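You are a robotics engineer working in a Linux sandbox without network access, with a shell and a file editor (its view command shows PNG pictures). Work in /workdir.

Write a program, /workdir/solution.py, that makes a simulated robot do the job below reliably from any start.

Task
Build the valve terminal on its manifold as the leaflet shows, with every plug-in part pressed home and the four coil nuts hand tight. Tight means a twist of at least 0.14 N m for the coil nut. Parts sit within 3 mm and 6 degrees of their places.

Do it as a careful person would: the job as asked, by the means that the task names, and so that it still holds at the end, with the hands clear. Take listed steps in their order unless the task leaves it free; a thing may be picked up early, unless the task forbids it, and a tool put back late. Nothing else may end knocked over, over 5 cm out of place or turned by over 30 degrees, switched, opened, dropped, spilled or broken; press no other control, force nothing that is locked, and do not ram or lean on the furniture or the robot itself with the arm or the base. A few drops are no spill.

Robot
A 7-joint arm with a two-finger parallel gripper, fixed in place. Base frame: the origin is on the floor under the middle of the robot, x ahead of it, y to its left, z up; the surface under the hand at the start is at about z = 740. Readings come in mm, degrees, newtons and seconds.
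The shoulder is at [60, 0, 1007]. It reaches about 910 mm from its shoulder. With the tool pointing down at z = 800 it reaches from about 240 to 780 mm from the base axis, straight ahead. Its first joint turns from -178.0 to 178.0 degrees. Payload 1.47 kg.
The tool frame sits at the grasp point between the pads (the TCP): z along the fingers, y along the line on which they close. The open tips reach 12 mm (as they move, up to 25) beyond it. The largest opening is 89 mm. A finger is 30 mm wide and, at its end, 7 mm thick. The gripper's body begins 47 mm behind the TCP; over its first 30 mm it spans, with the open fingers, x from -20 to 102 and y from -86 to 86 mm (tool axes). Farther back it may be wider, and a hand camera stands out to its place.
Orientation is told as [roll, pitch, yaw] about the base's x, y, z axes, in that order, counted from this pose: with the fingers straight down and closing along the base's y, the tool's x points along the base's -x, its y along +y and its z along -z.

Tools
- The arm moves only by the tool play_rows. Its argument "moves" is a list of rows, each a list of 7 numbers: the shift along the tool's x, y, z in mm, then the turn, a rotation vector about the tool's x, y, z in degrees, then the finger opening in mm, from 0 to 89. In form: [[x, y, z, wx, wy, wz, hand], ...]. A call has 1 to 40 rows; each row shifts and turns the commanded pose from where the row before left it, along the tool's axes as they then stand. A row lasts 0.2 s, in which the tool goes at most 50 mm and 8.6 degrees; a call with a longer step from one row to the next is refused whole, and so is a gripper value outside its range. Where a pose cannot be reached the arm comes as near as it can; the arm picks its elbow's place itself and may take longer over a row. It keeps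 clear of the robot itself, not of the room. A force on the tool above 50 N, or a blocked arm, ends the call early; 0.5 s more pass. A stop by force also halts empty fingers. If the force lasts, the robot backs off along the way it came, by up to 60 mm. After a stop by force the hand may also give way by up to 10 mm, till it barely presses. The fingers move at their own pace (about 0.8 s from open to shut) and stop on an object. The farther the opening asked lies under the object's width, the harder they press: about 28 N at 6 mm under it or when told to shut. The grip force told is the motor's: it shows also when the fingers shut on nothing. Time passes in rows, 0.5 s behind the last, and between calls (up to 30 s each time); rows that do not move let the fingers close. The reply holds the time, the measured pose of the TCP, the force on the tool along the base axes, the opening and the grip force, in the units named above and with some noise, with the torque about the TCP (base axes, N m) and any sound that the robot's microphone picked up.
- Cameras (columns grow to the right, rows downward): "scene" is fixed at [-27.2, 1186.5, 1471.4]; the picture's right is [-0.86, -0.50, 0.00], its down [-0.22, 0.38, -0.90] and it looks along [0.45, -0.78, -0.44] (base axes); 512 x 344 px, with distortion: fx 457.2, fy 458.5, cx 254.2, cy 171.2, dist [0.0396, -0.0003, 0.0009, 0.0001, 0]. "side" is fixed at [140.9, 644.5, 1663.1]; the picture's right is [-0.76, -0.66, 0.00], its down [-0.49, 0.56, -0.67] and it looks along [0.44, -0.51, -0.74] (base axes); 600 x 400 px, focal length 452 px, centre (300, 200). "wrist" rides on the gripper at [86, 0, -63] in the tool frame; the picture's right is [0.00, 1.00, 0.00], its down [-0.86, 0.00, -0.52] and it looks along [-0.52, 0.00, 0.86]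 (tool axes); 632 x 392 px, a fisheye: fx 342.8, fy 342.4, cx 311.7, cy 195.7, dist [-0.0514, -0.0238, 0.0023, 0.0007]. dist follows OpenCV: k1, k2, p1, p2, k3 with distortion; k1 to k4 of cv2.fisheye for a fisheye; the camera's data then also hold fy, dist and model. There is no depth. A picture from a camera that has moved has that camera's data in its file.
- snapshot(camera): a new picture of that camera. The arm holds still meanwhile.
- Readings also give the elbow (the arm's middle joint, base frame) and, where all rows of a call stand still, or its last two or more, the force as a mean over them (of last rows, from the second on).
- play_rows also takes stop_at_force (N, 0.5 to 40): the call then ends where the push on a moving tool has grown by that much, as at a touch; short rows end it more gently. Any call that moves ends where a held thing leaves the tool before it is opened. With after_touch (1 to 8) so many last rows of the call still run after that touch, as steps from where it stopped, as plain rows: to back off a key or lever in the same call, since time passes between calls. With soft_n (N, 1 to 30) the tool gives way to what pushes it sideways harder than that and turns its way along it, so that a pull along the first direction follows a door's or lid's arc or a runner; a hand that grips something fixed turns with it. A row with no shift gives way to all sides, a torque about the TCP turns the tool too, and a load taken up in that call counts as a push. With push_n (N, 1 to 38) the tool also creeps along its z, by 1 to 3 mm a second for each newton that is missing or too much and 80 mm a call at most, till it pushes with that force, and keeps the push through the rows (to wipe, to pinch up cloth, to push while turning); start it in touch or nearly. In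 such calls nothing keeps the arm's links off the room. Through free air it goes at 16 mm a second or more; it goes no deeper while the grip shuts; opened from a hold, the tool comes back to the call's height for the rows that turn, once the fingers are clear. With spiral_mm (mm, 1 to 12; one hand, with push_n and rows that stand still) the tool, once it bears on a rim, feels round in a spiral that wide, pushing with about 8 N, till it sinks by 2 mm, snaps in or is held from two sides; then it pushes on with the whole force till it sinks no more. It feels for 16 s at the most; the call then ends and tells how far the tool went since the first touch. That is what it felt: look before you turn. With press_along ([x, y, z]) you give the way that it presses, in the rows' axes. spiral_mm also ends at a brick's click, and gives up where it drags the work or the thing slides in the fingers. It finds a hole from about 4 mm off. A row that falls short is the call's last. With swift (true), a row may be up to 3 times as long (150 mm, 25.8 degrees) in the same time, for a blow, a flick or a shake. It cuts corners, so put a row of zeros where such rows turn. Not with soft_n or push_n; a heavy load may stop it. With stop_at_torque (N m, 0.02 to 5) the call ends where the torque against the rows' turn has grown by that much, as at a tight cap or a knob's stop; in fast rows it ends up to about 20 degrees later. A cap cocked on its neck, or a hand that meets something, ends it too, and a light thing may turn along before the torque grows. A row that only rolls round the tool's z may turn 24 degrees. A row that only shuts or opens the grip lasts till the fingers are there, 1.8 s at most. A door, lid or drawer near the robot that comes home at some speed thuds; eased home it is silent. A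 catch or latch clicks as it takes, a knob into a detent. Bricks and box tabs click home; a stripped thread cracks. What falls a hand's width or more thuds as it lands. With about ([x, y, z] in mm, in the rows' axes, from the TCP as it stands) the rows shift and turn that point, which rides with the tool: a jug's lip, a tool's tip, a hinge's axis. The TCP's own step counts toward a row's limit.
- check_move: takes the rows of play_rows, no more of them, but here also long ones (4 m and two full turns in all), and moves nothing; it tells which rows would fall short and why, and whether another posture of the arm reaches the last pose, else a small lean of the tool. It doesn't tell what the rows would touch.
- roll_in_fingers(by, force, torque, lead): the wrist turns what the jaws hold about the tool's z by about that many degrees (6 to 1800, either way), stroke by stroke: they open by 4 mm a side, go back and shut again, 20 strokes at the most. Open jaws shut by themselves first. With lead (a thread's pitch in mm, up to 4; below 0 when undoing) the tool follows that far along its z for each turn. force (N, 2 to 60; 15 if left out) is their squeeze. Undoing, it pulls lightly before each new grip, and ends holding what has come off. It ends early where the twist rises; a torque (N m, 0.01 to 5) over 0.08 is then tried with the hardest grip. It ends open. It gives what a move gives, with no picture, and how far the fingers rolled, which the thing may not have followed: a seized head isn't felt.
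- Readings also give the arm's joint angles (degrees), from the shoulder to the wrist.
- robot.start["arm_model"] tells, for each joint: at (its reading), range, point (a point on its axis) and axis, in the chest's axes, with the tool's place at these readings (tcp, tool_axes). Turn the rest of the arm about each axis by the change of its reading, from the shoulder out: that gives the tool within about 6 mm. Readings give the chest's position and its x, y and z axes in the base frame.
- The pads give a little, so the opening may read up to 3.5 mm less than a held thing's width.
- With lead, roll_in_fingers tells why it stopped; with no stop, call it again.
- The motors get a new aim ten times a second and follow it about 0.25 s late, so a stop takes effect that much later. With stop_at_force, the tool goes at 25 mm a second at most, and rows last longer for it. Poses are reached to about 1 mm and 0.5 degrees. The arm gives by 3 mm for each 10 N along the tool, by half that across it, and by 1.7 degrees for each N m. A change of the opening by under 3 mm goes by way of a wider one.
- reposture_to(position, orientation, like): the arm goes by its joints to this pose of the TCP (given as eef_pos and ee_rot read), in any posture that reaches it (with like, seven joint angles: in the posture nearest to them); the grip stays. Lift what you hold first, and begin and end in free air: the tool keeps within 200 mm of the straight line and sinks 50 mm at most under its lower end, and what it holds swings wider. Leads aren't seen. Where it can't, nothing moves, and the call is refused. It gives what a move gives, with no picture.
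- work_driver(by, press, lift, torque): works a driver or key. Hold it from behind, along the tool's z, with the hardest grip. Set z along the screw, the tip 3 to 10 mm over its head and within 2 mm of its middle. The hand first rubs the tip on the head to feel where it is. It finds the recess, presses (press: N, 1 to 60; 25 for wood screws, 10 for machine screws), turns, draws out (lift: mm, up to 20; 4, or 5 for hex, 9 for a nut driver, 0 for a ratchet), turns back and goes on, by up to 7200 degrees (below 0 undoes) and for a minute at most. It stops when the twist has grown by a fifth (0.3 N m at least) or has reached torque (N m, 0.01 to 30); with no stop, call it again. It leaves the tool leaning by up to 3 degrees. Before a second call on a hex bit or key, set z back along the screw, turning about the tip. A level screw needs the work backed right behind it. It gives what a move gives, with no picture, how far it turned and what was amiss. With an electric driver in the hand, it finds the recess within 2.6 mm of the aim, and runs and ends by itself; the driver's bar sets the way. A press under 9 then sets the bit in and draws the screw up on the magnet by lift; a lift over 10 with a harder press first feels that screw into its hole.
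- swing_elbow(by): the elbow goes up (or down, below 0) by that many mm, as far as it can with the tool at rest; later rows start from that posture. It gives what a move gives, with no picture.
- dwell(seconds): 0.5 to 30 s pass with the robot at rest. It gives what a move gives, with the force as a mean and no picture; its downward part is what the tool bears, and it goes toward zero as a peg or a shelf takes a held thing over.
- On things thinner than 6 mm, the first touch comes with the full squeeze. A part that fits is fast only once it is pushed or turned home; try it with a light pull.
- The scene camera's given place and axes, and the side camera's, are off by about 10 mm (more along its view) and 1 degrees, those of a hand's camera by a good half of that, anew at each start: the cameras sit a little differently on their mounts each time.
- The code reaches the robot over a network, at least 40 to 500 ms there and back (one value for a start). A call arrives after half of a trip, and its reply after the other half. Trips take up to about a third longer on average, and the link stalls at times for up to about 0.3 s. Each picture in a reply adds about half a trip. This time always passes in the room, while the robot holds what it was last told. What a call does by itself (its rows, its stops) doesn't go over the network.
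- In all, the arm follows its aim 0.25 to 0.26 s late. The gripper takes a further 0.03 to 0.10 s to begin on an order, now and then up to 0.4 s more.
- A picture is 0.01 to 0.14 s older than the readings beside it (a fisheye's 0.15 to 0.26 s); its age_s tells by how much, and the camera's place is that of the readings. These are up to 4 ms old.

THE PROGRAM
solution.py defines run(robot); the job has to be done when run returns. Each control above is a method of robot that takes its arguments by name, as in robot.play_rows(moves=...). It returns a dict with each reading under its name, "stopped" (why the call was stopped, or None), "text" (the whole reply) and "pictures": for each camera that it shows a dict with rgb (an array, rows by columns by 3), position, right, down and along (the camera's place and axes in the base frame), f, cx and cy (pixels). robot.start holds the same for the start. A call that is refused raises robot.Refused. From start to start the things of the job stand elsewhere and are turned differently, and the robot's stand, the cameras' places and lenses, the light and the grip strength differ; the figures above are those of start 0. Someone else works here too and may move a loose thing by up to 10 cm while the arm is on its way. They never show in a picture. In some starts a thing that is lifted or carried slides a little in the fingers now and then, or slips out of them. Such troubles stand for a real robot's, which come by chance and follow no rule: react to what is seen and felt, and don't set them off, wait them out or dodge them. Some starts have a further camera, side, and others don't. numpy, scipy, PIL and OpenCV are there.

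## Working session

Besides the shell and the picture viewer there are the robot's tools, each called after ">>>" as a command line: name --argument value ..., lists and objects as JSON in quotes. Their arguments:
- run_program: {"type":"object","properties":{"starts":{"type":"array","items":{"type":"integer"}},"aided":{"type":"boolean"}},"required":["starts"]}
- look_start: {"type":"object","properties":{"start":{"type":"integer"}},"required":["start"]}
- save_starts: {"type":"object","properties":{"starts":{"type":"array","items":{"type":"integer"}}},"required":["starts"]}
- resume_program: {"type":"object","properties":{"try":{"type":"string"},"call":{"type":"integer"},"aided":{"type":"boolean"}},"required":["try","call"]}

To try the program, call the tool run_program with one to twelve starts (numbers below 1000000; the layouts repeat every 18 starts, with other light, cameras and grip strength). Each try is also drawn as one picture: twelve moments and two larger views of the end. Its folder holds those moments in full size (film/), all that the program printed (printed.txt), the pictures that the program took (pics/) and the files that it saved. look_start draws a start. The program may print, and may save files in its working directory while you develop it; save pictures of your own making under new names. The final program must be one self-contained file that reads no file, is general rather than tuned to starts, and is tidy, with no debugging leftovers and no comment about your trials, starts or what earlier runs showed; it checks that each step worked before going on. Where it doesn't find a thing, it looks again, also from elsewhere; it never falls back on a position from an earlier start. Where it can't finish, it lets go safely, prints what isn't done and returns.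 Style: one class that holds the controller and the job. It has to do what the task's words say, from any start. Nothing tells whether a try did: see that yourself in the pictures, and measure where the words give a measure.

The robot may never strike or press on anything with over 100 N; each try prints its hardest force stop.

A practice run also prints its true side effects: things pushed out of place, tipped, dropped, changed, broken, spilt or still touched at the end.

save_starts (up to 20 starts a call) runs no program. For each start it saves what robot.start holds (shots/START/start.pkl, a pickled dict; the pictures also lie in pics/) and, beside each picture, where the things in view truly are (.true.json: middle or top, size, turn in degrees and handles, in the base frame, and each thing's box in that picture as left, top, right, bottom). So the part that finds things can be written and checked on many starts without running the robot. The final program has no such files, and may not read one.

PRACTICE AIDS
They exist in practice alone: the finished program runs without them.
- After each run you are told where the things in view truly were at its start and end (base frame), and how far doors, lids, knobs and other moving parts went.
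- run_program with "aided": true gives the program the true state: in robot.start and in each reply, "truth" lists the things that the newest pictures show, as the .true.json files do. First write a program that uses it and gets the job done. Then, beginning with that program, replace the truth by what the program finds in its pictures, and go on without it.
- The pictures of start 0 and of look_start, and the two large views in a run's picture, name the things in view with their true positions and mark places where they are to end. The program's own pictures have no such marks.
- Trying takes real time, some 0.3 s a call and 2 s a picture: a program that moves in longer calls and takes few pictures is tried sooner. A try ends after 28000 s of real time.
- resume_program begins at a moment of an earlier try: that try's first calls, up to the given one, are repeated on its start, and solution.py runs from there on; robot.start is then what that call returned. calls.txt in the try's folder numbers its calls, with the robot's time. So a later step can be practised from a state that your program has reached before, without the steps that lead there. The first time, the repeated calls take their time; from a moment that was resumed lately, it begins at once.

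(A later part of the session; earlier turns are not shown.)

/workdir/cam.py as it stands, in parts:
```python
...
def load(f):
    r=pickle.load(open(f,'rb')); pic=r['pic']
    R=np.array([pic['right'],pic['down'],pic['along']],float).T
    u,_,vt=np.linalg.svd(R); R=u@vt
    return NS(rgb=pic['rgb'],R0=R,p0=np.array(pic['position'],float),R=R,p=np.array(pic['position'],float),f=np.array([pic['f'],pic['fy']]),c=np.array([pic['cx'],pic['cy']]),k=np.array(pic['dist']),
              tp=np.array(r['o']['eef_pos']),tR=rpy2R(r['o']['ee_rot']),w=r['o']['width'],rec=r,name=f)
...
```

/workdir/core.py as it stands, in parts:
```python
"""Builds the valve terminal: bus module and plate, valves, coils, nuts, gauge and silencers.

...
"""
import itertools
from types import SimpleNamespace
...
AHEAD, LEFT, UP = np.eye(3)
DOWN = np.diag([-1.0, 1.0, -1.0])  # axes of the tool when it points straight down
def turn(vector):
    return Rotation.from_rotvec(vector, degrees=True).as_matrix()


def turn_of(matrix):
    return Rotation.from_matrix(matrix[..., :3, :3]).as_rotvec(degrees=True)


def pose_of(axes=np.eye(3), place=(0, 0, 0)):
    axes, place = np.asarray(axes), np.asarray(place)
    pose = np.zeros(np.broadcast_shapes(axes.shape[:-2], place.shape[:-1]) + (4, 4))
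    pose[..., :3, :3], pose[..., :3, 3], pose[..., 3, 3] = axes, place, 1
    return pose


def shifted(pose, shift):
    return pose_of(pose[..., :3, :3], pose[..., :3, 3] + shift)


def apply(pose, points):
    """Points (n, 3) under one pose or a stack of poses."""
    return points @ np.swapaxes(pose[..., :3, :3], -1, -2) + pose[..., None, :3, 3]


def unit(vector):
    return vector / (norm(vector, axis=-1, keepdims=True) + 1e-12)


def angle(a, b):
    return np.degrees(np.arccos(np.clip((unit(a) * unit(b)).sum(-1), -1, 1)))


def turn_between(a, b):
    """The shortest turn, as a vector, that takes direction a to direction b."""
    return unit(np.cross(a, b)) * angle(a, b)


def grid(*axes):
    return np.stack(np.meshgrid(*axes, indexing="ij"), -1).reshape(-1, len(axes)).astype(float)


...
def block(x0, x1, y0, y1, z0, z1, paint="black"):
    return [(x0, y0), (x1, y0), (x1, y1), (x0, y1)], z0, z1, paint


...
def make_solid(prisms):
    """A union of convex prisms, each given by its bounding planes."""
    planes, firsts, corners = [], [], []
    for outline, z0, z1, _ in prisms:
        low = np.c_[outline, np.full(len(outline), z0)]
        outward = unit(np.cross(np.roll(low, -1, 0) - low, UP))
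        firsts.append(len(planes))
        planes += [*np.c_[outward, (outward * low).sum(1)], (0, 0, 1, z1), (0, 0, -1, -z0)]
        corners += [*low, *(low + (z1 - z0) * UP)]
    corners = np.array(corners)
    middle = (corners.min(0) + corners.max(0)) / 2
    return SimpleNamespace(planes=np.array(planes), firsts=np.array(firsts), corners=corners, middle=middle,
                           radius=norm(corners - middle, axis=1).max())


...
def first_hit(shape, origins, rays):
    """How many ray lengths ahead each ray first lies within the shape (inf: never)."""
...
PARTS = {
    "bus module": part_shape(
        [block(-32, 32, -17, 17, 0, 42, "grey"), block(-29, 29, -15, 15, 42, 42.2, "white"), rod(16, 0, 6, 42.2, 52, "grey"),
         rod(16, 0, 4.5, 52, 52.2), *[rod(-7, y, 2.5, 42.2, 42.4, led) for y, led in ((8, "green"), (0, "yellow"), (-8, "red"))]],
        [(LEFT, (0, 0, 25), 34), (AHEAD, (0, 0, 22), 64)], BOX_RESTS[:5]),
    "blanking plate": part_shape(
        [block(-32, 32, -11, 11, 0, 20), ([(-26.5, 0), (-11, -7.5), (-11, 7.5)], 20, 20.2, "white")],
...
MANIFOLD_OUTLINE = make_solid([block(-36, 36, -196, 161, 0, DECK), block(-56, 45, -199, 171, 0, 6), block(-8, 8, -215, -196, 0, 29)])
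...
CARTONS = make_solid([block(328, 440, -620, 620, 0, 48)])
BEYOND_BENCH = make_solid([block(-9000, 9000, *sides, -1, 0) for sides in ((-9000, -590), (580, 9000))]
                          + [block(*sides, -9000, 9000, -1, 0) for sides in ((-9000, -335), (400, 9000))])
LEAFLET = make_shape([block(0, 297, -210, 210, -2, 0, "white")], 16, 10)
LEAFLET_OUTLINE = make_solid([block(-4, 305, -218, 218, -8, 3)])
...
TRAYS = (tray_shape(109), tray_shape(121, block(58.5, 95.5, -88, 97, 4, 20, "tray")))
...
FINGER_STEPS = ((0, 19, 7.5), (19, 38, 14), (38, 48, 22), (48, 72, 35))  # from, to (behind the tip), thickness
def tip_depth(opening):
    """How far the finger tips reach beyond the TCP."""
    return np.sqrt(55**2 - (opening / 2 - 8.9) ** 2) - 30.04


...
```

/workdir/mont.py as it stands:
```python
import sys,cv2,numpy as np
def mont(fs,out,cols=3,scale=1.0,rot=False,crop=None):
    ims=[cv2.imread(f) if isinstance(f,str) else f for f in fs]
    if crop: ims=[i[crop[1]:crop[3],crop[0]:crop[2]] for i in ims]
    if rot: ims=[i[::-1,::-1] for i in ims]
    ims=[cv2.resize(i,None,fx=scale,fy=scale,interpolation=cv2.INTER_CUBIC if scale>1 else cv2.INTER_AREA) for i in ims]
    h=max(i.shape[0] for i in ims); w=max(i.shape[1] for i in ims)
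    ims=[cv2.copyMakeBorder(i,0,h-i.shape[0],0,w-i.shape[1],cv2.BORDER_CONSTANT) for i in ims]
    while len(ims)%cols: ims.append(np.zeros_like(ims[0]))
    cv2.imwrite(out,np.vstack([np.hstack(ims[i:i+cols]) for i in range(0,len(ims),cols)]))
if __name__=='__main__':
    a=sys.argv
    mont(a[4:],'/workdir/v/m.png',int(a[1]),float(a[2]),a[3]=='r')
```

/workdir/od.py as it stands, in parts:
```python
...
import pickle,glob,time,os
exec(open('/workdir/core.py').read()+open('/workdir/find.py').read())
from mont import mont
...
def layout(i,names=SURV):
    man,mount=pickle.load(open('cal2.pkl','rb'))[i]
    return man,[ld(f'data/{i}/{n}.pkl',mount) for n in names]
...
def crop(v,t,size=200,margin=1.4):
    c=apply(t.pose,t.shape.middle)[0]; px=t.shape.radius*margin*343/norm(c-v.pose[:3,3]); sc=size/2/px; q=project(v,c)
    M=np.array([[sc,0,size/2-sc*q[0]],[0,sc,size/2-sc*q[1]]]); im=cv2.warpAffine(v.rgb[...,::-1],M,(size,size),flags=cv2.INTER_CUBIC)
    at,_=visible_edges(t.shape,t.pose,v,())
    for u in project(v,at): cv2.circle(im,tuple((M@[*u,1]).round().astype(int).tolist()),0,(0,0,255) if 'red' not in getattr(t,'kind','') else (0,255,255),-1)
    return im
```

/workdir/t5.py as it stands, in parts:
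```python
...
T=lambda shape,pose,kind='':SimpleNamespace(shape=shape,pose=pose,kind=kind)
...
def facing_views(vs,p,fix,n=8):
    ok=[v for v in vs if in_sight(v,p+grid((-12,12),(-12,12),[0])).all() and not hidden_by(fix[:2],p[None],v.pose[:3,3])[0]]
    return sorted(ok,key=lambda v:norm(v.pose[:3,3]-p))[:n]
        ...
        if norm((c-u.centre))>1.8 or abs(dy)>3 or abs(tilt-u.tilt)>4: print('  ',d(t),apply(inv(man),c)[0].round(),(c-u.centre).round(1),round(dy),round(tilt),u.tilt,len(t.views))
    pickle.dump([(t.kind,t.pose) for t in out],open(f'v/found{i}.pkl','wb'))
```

View /workdir/v/m.png

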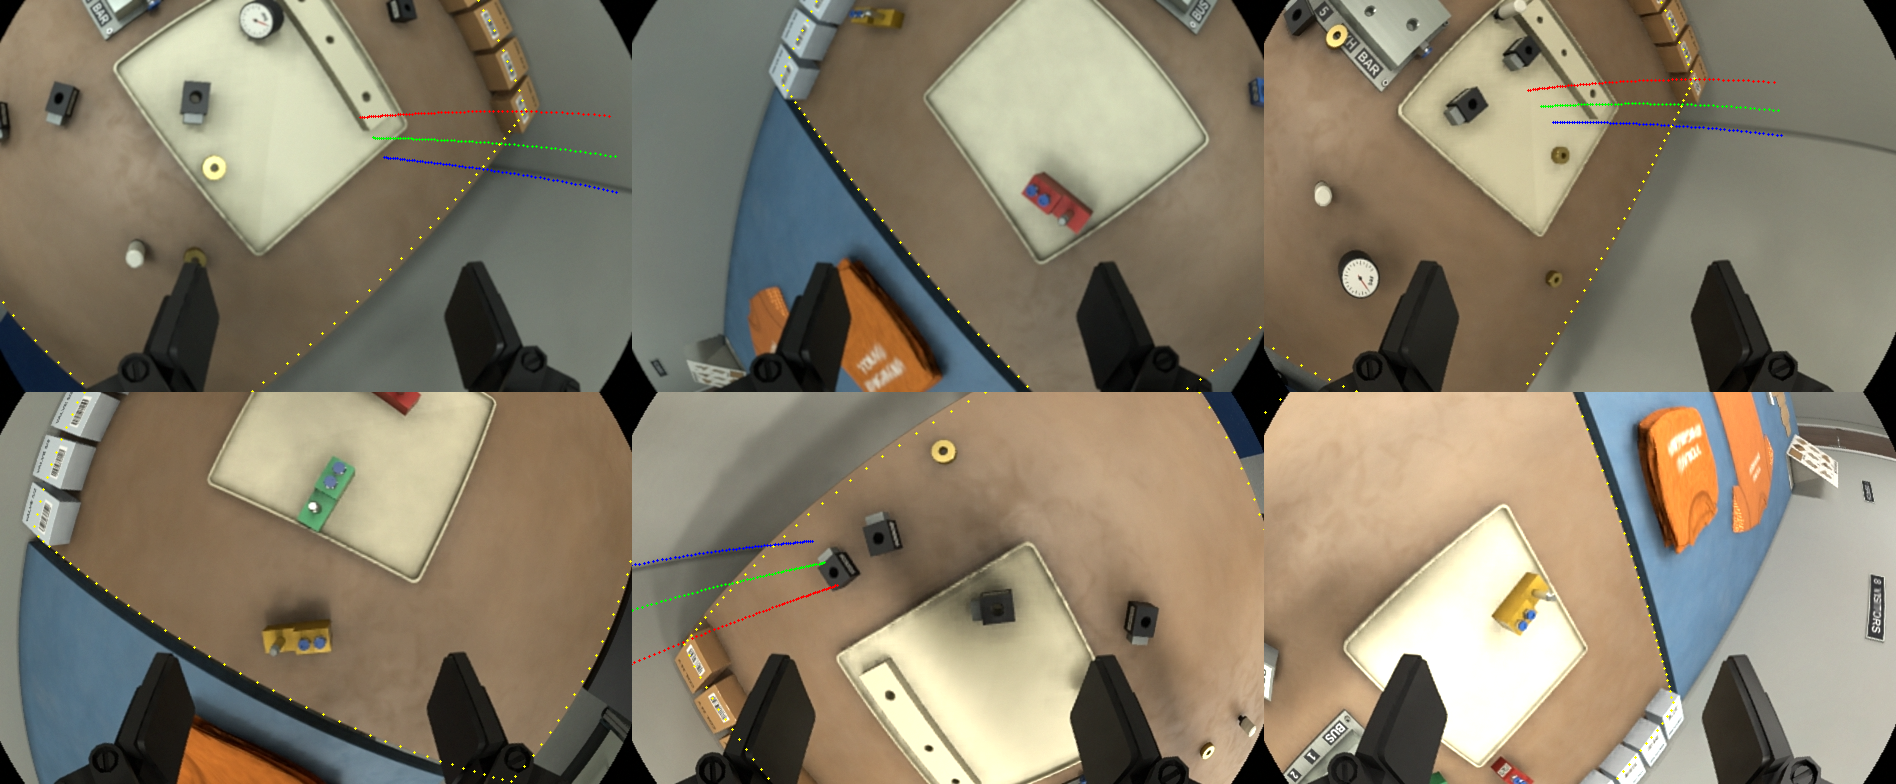

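```bash
cd /workdir; export OMP_NUM_THREADS=1; python3 - <<'E'
s=open('core.py').read()
s=s.replace("((-9000, -590), (580, 9000))","((-9000, -615), (592, 9000))").replace("((-9000, -335), (400, 9000))","((-9000, -343), (400, 9000))")
s=s.replace('''BEYOND_BENCH =''','''WALLS = make_solid([block(435, 520, -840, 800, 0, 400), block(-400, 520, -840, -755, 0, 400)])
BEYOND_BENCH =''')
open('core.py','w').write(s)
s=open('od.py').read()
s=s.replace("exec(open('/workdir/core.py').read()+open('/workdir/find.py').read())","exec(''.join(open('/workdir/'+f+'.py').read() for f in ('core','find','plan')))")
open('od.py','w').write(s)
E
cat > plan.py <<'E'


# ---------------------------------------------------------------- reach and room for the hand

SHOULDER = np.array([60.0, 0, 1007])
FULL_STRETCH = 642  # from the shoulder to the wrist
MAP_CORNER, MAP_SIZE = np.array([100, -1100]), np.array([1050, 2100])


def wrist_of(tools):
    along = tools[..., :3, 2]
    flange = tools[..., :3, 3] - 247 * along
    return flange + 76 * unit(np.cross(np.cross(along, SHOULDER - flange), along))


def stretch(tools):
    return norm(wrist_of(tools) - SHOULDER, axis=-1)


def bearing(places):
    return np.degrees(np.arctan2(places[..., 1], places[..., 0] - SHOULDER[0]))


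def to_polar(tool, near=180):
    """Bearing, radius, height, tilt (two values) and twist; the last joint stands at about 180 less the twist."""
    place = tool[:3, 3]
    axes = turn(-bearing(place) * UP) @ tool[:3, :3] @ DOWN
    tilt = turn_between(UP, axes[:, 2])
    twist = turn_of(turn(-tilt) @ axes)[2]
    return np.array([bearing(place), norm((place - SHOULDER)[:2]), place[2], *tilt[:2], near + (twist - near + 180) % 360 - 180])


def from_polar(around, radius, height, tilt_x, tilt_y, twist):
    outward = turn(around * UP)
    return pose_of(outward @ turn((tilt_x, tilt_y, 0)) @ turn(twist * UP) @ DOWN, outward @ (radius, 0, height) + SHOULDER * AHEAD)


def make_terrain(things, bench):
    """The things' heights over the bench on a 1 mm grid, widened by several margins."""
    heights = np.zeros(MAP_SIZE, np.uint8)
    for thing in things:
        back = inv(thing.pose)
        for first, last in zip(thing.shape.firsts, [*thing.shape.firsts[1:], len(thing.shape.planes)]):
            prism = SimpleNamespace(planes=thing.shape.planes[first:last], firsts=[0])
            number = list(thing.shape.firsts).index(first)
            corners = apply(thing.pose, thing.shape.corners[2 * (first - 2 * number):2 * (last - 2 * number - 2)])[:, :2] - MAP_CORNER
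            (x0, y0), (x1, y1) = np.clip([corners.min(0), corners.max(0) + 1], 0, MAP_SIZE).astype(int)
            cells = grid(np.arange(x0, x1), np.arange(y0, y1), [0]) + (*MAP_CORNER, bench + 255)
            tops = (255.4 - first_hit(prism, apply(back, cells), -back[None, :3, 2])).clip(0).reshape(x1 - x0, y1 - y0)
            heights[x0:x1, y0:y1] = np.maximum(heights[x0:x1, y0:y1], tops)
    layers = {margin: cv2.dilate(heights, cv2.getStructuringElement(cv2.MORPH_ELLIPSE if 1 < margin < 6 else cv2.MORPH_RECT, (2 * margin + 1,) * 2))
              for margin in (0, 1, 3, 5, 8, 20, 45)}
    return SimpleNamespace(layers=layers, bench=bench)


def height_at(terrain, points, margin=0):
    cells = (points[..., :2] - MAP_CORNER + 0.5).clip(0, MAP_SIZE - 1).astype(int)
    return terrain.layers[margin][cells[..., 0], cells[..., 1]] + np.float64(terrain.bench)


def gap_under(terrain, points, margin):
    """The least height of each set of points over the terrain."""
    return (points[..., 2] - height_at(terrain, points, margin)).min(-1)


def box_points(x0, x1, y0, y1, z0, z1, step):
    points = grid(*[np.linspace(a, b, int(np.ceil(abs(b - a) / step)) + 1) for a, b in ((x0, x1), (y0, y1), (z0, z1))])
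    return points[((points == points.min(0)) | (points == points.max(0))).any(1)]


@functools.lru_cache(None)
def hand_points(width, opening):
    """Points on all that the fingers sweep between two openings, and on the rest of the hand."""
    fingers, body = [], [(20, 102, -25, 25, -90, -47), (-42, 42, -58, 58, -170, -85), (-70, -42, -28, 28, -150, -85),
                         (42, 75, -10, 10, -150, -90), (-45, 45, -45, 45, -290, -170)]
    for side in (-1, 1):
        for near, far, thick in FINGER_STEPS:
            (fingers if far < 40 else body).append((-15, 15, side * (width / 2 + 1.5), side * (opening / 2 + thick),
                                                    tip_depth(opening) - far, max(tip_depth(width), tip_depth(opening)) - near))
        body.append((-20, 20, 0, side * (opening / 2 + 42), -85, -47))
    return np.vstack([box_points(*box, 4.5) for box in fingers]), np.vstack([box_points(*box, 15) for box in body])


def body_gap(terrain, tools, width, opening):
    """The room under the gripper's body, the wrist and the forearm."""
    wrists = wrist_of(tools)
    forearm = wrists[:, None] + unit(SHOULDER - wrists)[:, None] * np.array([0, 60, 120, 180])[:, None]
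    return np.minimum(gap_under(terrain, apply(tools, hand_points(width, opening)[1]), 8), gap_under(terrain, forearm, 45) - 55)


def tightness(terrain, tools, width, opening):
    """A cost for each tool pose: 0 with room to spare, inf where the hand does not fit or reach."""
    fingers, room = apply(tools, hand_points(width, opening)[0]), body_gap(terrain, tools, width, opening)
    near, mid, far = (gap_under(terrain, fingers, margin) for margin in (1, 3, 5))
    cost = 0.2 * (4 - near).clip(0) + 1.2 * (mid < 1.8) + 0.3 * (far < 1.8) + 0.05 * (15 - room).clip(0)
    return np.where((near > 1.8) & (room > 2), cost, np.inf)


def strain(tools):
    """A cost for each tool pose: it grows near the ends of the arm's and the wrist's ranges."""
    places, along = tools[:, :3, 3], tools[:, :3, 2]
    outward = unit((places - SHOULDER) * (1, 1, 0))
    reach = np.maximum(stretch(tools), stretch(shifted(tools, 100 * UP)))
    camera_side = turn(turn_between(along, -UP)) @ tools[:, :3, :1]
    cost = (0.02 * (reach - 615).clip(0) + 0.025 * (angle(camera_side[..., 0], outward) - 150).clip(0)
            + (angle(along, -UP) / 55) ** 2 + (-(along * outward).sum(1)).clip(0))
    return np.where((reach < FULL_STRETCH) & (angle(along, -UP) < 68), cost, np.inf)


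# ---------------------------------------------------------------- grasps


@functools.lru_cache(None)
def holds_of(kind):
    """The ways to hold a part: the tool's poses in the part's frame, the widths held and the costs."""
    shape, holds = PARTS[kind], []
    for closing, centre, width in shape.grips:
        across = (shape.skin - centre) @ closing
        faces = [shape.skin[abs(side * across - width / 2) < 0.7] for side in (-1, 1)]
        pitch, aside, depth, side = grid(np.arange(0, 360, 7.5), (0, -4, 4, -8, 8, -12, 12, -20, 20), (12, 9, 6, 3.5, 1, -2, -6, -12),
                                         (1,) if shape.round else (1, -1)).T
        axes = turn(pitch[:, None] * closing) @ pose_of(np.c_[np.cross(closing, -UP), closing, -UP])[:3, :3]
        axes[..., :2] *= side[:, None, None]
        tools = pose_of(axes, centre - axes[..., 0] * aside[:, None] - axes[..., 2] * (tip_depth(width) - depth)[:, None])
        back, shares, middles = inv(tools), [], []
        for face in faces:
            own = apply(back, face)
            on_pad = (abs(own[..., 0]) < 14) & (abs(own[..., 2] - tip_depth(width) + 19) < 18.5)
            shares.append(on_pad.sum(1) / on_pad.sum(1).max())
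            middles.append(on_pad @ face / on_pad.sum(1).clip(1)[:, None])
        share, lever = np.minimum(*shares), norm(((middles[0] + middles[1]) / 2 - centre)[:, :2], axis=1)
        cost = 1.5 * (1 - share) ** 2 + 0.04 * lever + 0.02 * abs(aside) + 0.015 * abs(depth - 8) + 0.5 * (closing is AHEAD)
        good = (share > 0.3) & (apply(back, shape.corners)[..., 2].min(1) > -40)
        holds.append((tools[good], np.full(good.sum(), width), cost[good]))
    return [np.concatenate(column) for column in zip(*holds)]


def spins(pose, shape):
    """All poses that look the same as this one."""
    return pose @ pose_of(turn(np.arange(0, 360 if shape.round else 1, 15)[:, None] * UP))


def grasps_of(part, terrain, most_lean):
    """Grasps with room for the hand, cheapest first; those that lean from the part's axis need a regrasp."""
    holds, widths, costs = holds_of(part.kind)
    lean = angle(holds[:, :3, 2], -UP)
    costs = costs + lean / 30 + 2 * (lean > most_lean)
    tools = (spins(part.pose, part.shape)[:, None] @ holds).reshape(-1, 4, 4)
    index = np.arange(len(tools)) % len(holds)
    level = (abs(tools[:, 2, 1]) < 0.6) & (tools[:, 2, 2] < -0.37)
    tools, index = tools[level], index[level]
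    costs = costs[index] + strain(tools) + 2 * abs(tools[:, 2, 1])
    order, grasps = np.argsort(costs)[:np.isfinite(costs).sum()], []
    for start in range(0, len(order), 250):
        batch = order[start:start + 250]
        if len(grasps) >= 60 and costs[batch[0]] > min(grasp.cost for grasp in grasps) + 0.5:
            break
        for width in np.unique(widths[index[batch]]):
            some = batch[widths[index[batch]] == width]
            some = some[np.isfinite(tightness(terrain, tools[some], width, width + 5))]
            extra = np.array([tightness(terrain, tools[some], width, width + spare) + cost for spare, cost in SPARE_OPENINGS])
            grasps += [SimpleNamespace(tool=tools[i], hold=holds[index[i]], width=width, cost=costs[i] + more.min(),
                                       opening=width + SPARE_OPENINGS[more.argmin()][0]) for i, more in zip(some, extra.T)]
    return sorted(grasps, key=lambda grasp: grasp.cost)


SPARE_OPENINGS = ((18, 0), (10, 0.3), (5, 1.2))  # how much wider than the part the fingers open, and the cost
E
sed -i 's/^import itertools/import functools\nimport itertools/' core.py
cat > t10.py <<'E'
from t5 import *
ORDER=["bus module","blanking plate","blue valve","green valve","yellow valve","red valve"]+["coil"]*4+["nut"]*4+["silencer"]*2+["gauge"]
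LEAN=dict(nut=5,silencer=55,gauge=55)
for i in map(int,sys.argv[1:]):
    man,_=layout(i,[]); gain,(lf,t0,t1)=pickle.load(open('fix.pkl','rb'))[i]
    fix=[T(MANIFOLD_OUTLINE,man),T(LEAFLET_OUTLINE,lf),T(TRAYS[0],t0),T(TRAYS[1],t1),T(CARTONS,man),T(WALLS,man)]
    parts=[T(PARTS[k],p,k) for k,p in pickle.load(open(f'v/found{i}.pkl','rb'))]; out=[]; t=time.time()
    for k in ORDER:
        c=[p for p in parts if p.kind==k]
        if not c: continue
        p=c[0]; parts=[q for q in parts if q is not p]
        g=grasps_of(p,make_terrain(fix+parts,man[2,3]),LEAN.get(k,20)); at=apply(inv(man),apply(p.pose,p.shape.middle))[0,:2].round()
        if not g: out.append(f'NONE {k} {at}')
        elif g[0].cost>1.6: g=g[0]; out.append(f'{k[:6]}{at} c{g.cost:.1f} l{angle(g.hold[:3,2],-UP):.0f} t{angle(g.tool[:3,2],-UP):.0f} {g.width:.0f}+{g.opening-g.width:.0f}'.replace('.]',']').replace('. ',' '))
    print(i,round(time.time()-t),'; '.join(out))
E
python3 t10.py 0 1 2 3 4 5 6 7 8 > a.txt & python3 t10.py 9 10 11 12 13 14 15 16 17 > b.txt; wait; cat a.txt b.txt | tr -s ' '
```

```text
Traceback (most recent call last):
Traceback (most recent call last):
  File "/workdir/t10.py", line 12, in <module>
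    g=grasps_of(p,make_terrain(fix+parts,man[2,3]),LEAN.get(k,20)); at=apply(inv(man),apply(p.pose,p.shape.middle))[0,:2].round()
  File "<string>", line 665, in grasps_of
  File "/workdir/t10.py", line 12, in <module>
    g=grasps_of(p,make_terrain(fix+parts,man[2,3]),LEAN.get(k,20)); at=apply(inv(man),apply(p.pose,p.shape.middle))[0,:2].round()
  File "<string>", line 617, in strain
  File "<string>", line 57, in turn_between
  File "<string>", line 665, in grasps_of
  File "<string>", line 617, in strain
  File "<string>", line 57, in turn_between
ValueError: operands could not be broadcast together with shapes (3984,3) (3984,) 
ValueError: operands could not be broadcast together with shapes (4108,3) (4108,) 
```

```bash
cd /workdir; export OMP_NUM_THREADS=1; python3 - <<'E'
s=open('core.py').read()
s=s.replace("return unit(np.cross(a, b)) * angle(a, b)","return unit(np.cross(a, b)) * angle(a, b)[..., None]")
s=s.replace("""SimpleNamespace(planes=np.array(planes), firsts=np.array(firsts), corners=corners, middle=middle,
                           radius""","""SimpleNamespace(prisms=prisms, planes=np.array(planes), firsts=np.array(firsts), corners=corners, middle=middle,
                           radius""")
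open('core.py','w').write(s)
s=open('plan.py').read()
a=s.index("        for first, last in zip("); b=s.index("            (x0, y0), (x1, y1) =")
s=s[:a]+'''        for prism in (make_solid([prism]) for prism in thing.shape.prisms):
            corners = apply(thing.pose, prism.corners)[:, :2] - MAP_CORNER
'''+s[b:]
open('plan.py','w').write(s)
E
python3 t10.py 0 1 2 3 4 5 6 7 8 > a.txt & python3 t10.py 9 10 11 12 13 14 15 16 17 > b.txt; wait; cat a.txt b.txt | tr -s ' '
```

```text
0 3 red va[105 493] c4.7 l30 t30 64+18; coil[ 251 -334] c4.7 l30 t30 37+18; coil[ 247 -423] c6.4 l53 t53 24+18; gauge[ 179 -251] c5.9 l90 t13 40+18
1 3 NONE yellow valve [262. 253.]; silenc[ -86 -287] c3.6 l38 t52 16+18
2 3 bus mo[251 246] c3.8 l30 t30 34+18; yellow[265 380] c4.8 l38 t38 22+18; coil[ 249 -346] c2.9 l15 t15 37+18
3 3 yellow[218 412] c4.4 l23 t23 64+18; coil[ 70 -550] c3.9 l30 t30 24+18; nut[ 188 -287] c3.0 l8 t8 22+18; nut[ 207 -441] c4.4 l30 t30 22+18
4 3 coil[ 81 -285] c1.9 l15 t15 24+18; nut[ -84 -530] c5.0 l38 t38 22+18; nut[ 44 -419] c4.4 l30 t30 22+18
5 4 yellow[248 291] c6.1 l53 t53 22+18; NONE coil [ 284. -270.]; NONE nut [ -23. -212.]
6 4 bus mo[246 297] c6.6 l23 t22 64+5; yellow[239 373] c4.8 l38 t37 22+18; coil[ 249 -312] c1.8 l15 t15 37+18
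7 3 yellow[ 76 501] c4.4 l23 t23 64+18
8 4 green [ 75 513] c3.9 l30 t30 22+18; nut[ 159 -495] c3.6 l15 t15 22+18; silenc[ 300 -249] c5.6 l53 t53 16+5
9 4 NONE green valve [282. 255.]; yellow[240 390] c6.3 l53 t53 22+18; coil[ 253 -489] c4.3 l30 t30 24+18; nut[ 226 -351] c3.3 l15 t15 22+18
10 3 red va[175 256] c2.8 l15 t15 22+18
11 3 coil[ 228 -307] c5.2 l38 t38 37+18; nut[-105 -509] c2.9 l8 t8 22+18; gauge[ -23 -240] c3.4 l53 t38 40+10
12 4 green [113 502] c1.7 l15 t15 64+18; nut[ 226 -292] c3.6 l15 t15 22+18; nut[ 197 -434] c4.2 l30 t30 22+18; silenc[ 5 -504] c5.8 l97 t7 16+18; gauge[-119 -179] c7.8 l127 t52 40+18
13 3 blanki[ 9 532] c4.5 l23 t23 64+18; nut[ 217 -293] c2.8 l8 t8 22+18
14 4 blanki[118 383] c3.2 l15 t15 22+18; coil[ 188 -363] c4.1 l30 t30 24+18; nut[ 259 -303] c4.3 l30 t30 22+18
15 3 bus mo[247 291] c4.6 l30 t30 64+10; blanki[ 75 477] c2.4 l15 t15 22+18; nut[ 213 -323] c2.9 l8 t8 22+18
16 3 
17 3 NONE bus module [266. 274.]; yellow[ 71 475] c3.9 l30 t30 22+18; coil[ 287 -397] c4.5 l30 t30 37+18
```

```bash
cd /workdir; export OMP_NUM_THREADS=1; cat > t11.py <<'E'
from t5 import *
ims=[]
for i,k,at in ((1,'yellow valve',(262,253)),(5,'coil',(284,-270)),(5,'nut',(-23,-212)),(9,'green valve',(282,255)),(17,'bus module',(266,274)),(8,'silencer',(300,-249))):
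    man,vs=layout(i); gain,(lf,t0,t1)=pickle.load(open('fix.pkl','rb'))[i]
    fix=[T(MANIFOLD_OUTLINE,man),T(LEAFLET_OUTLINE,lf),T(TRAYS[0],t0),T(TRAYS[1],t1),T(CARTONS,man),T(WALLS,man)]
    parts=[T(PARTS[k],p,k) for k,p in pickle.load(open(f'v/found{i}.pkl','rb'))]
    c=apply(man,np.array([*at,10.]))[0]; p=min(parts,key=lambda p:norm(p.pose[:3,3]-c))
    H=make_terrain(fix+parts,man[2,3]).layers[0]; x,y=(c[:2]-MAP_CORNER).astype(int); r=130 if k!='nut' else 50
    im=cv2.applyColorMap(np.uint8(np.sqrt(H[x-r:x+r,y-r:y+r]/255.)*255),cv2.COLORMAP_JET)[::-1,::-1]; im=cv2.resize(im,(310,310),interpolation=0)
    u=unit((SHOULDER-c)[:2]); cv2.line(im,(155,155),(int(155-u[1]*150),int(155-u[0]*150)),(255,255,255),1)
    v=facing_views(vs,c,fix)[0]; ims.append(np.vstack([im,crop(v,p,310,3)])); print(i,k,round(norm((c-SHOULDER)[:2])),round(bearing(c)),round(turn_of(p.pose)[2]))
cv2.imwrite('v/m.png',np.hstack(ims))
E
python3 t11.py
```

```text
1 yellow valve 832 28 -99
5 coil 780 -14 -110
5 nut 469 -16 3
9 green valve 829 24 -86
17 bus module 822 26 -58
8 silencer 791 -12 20
```

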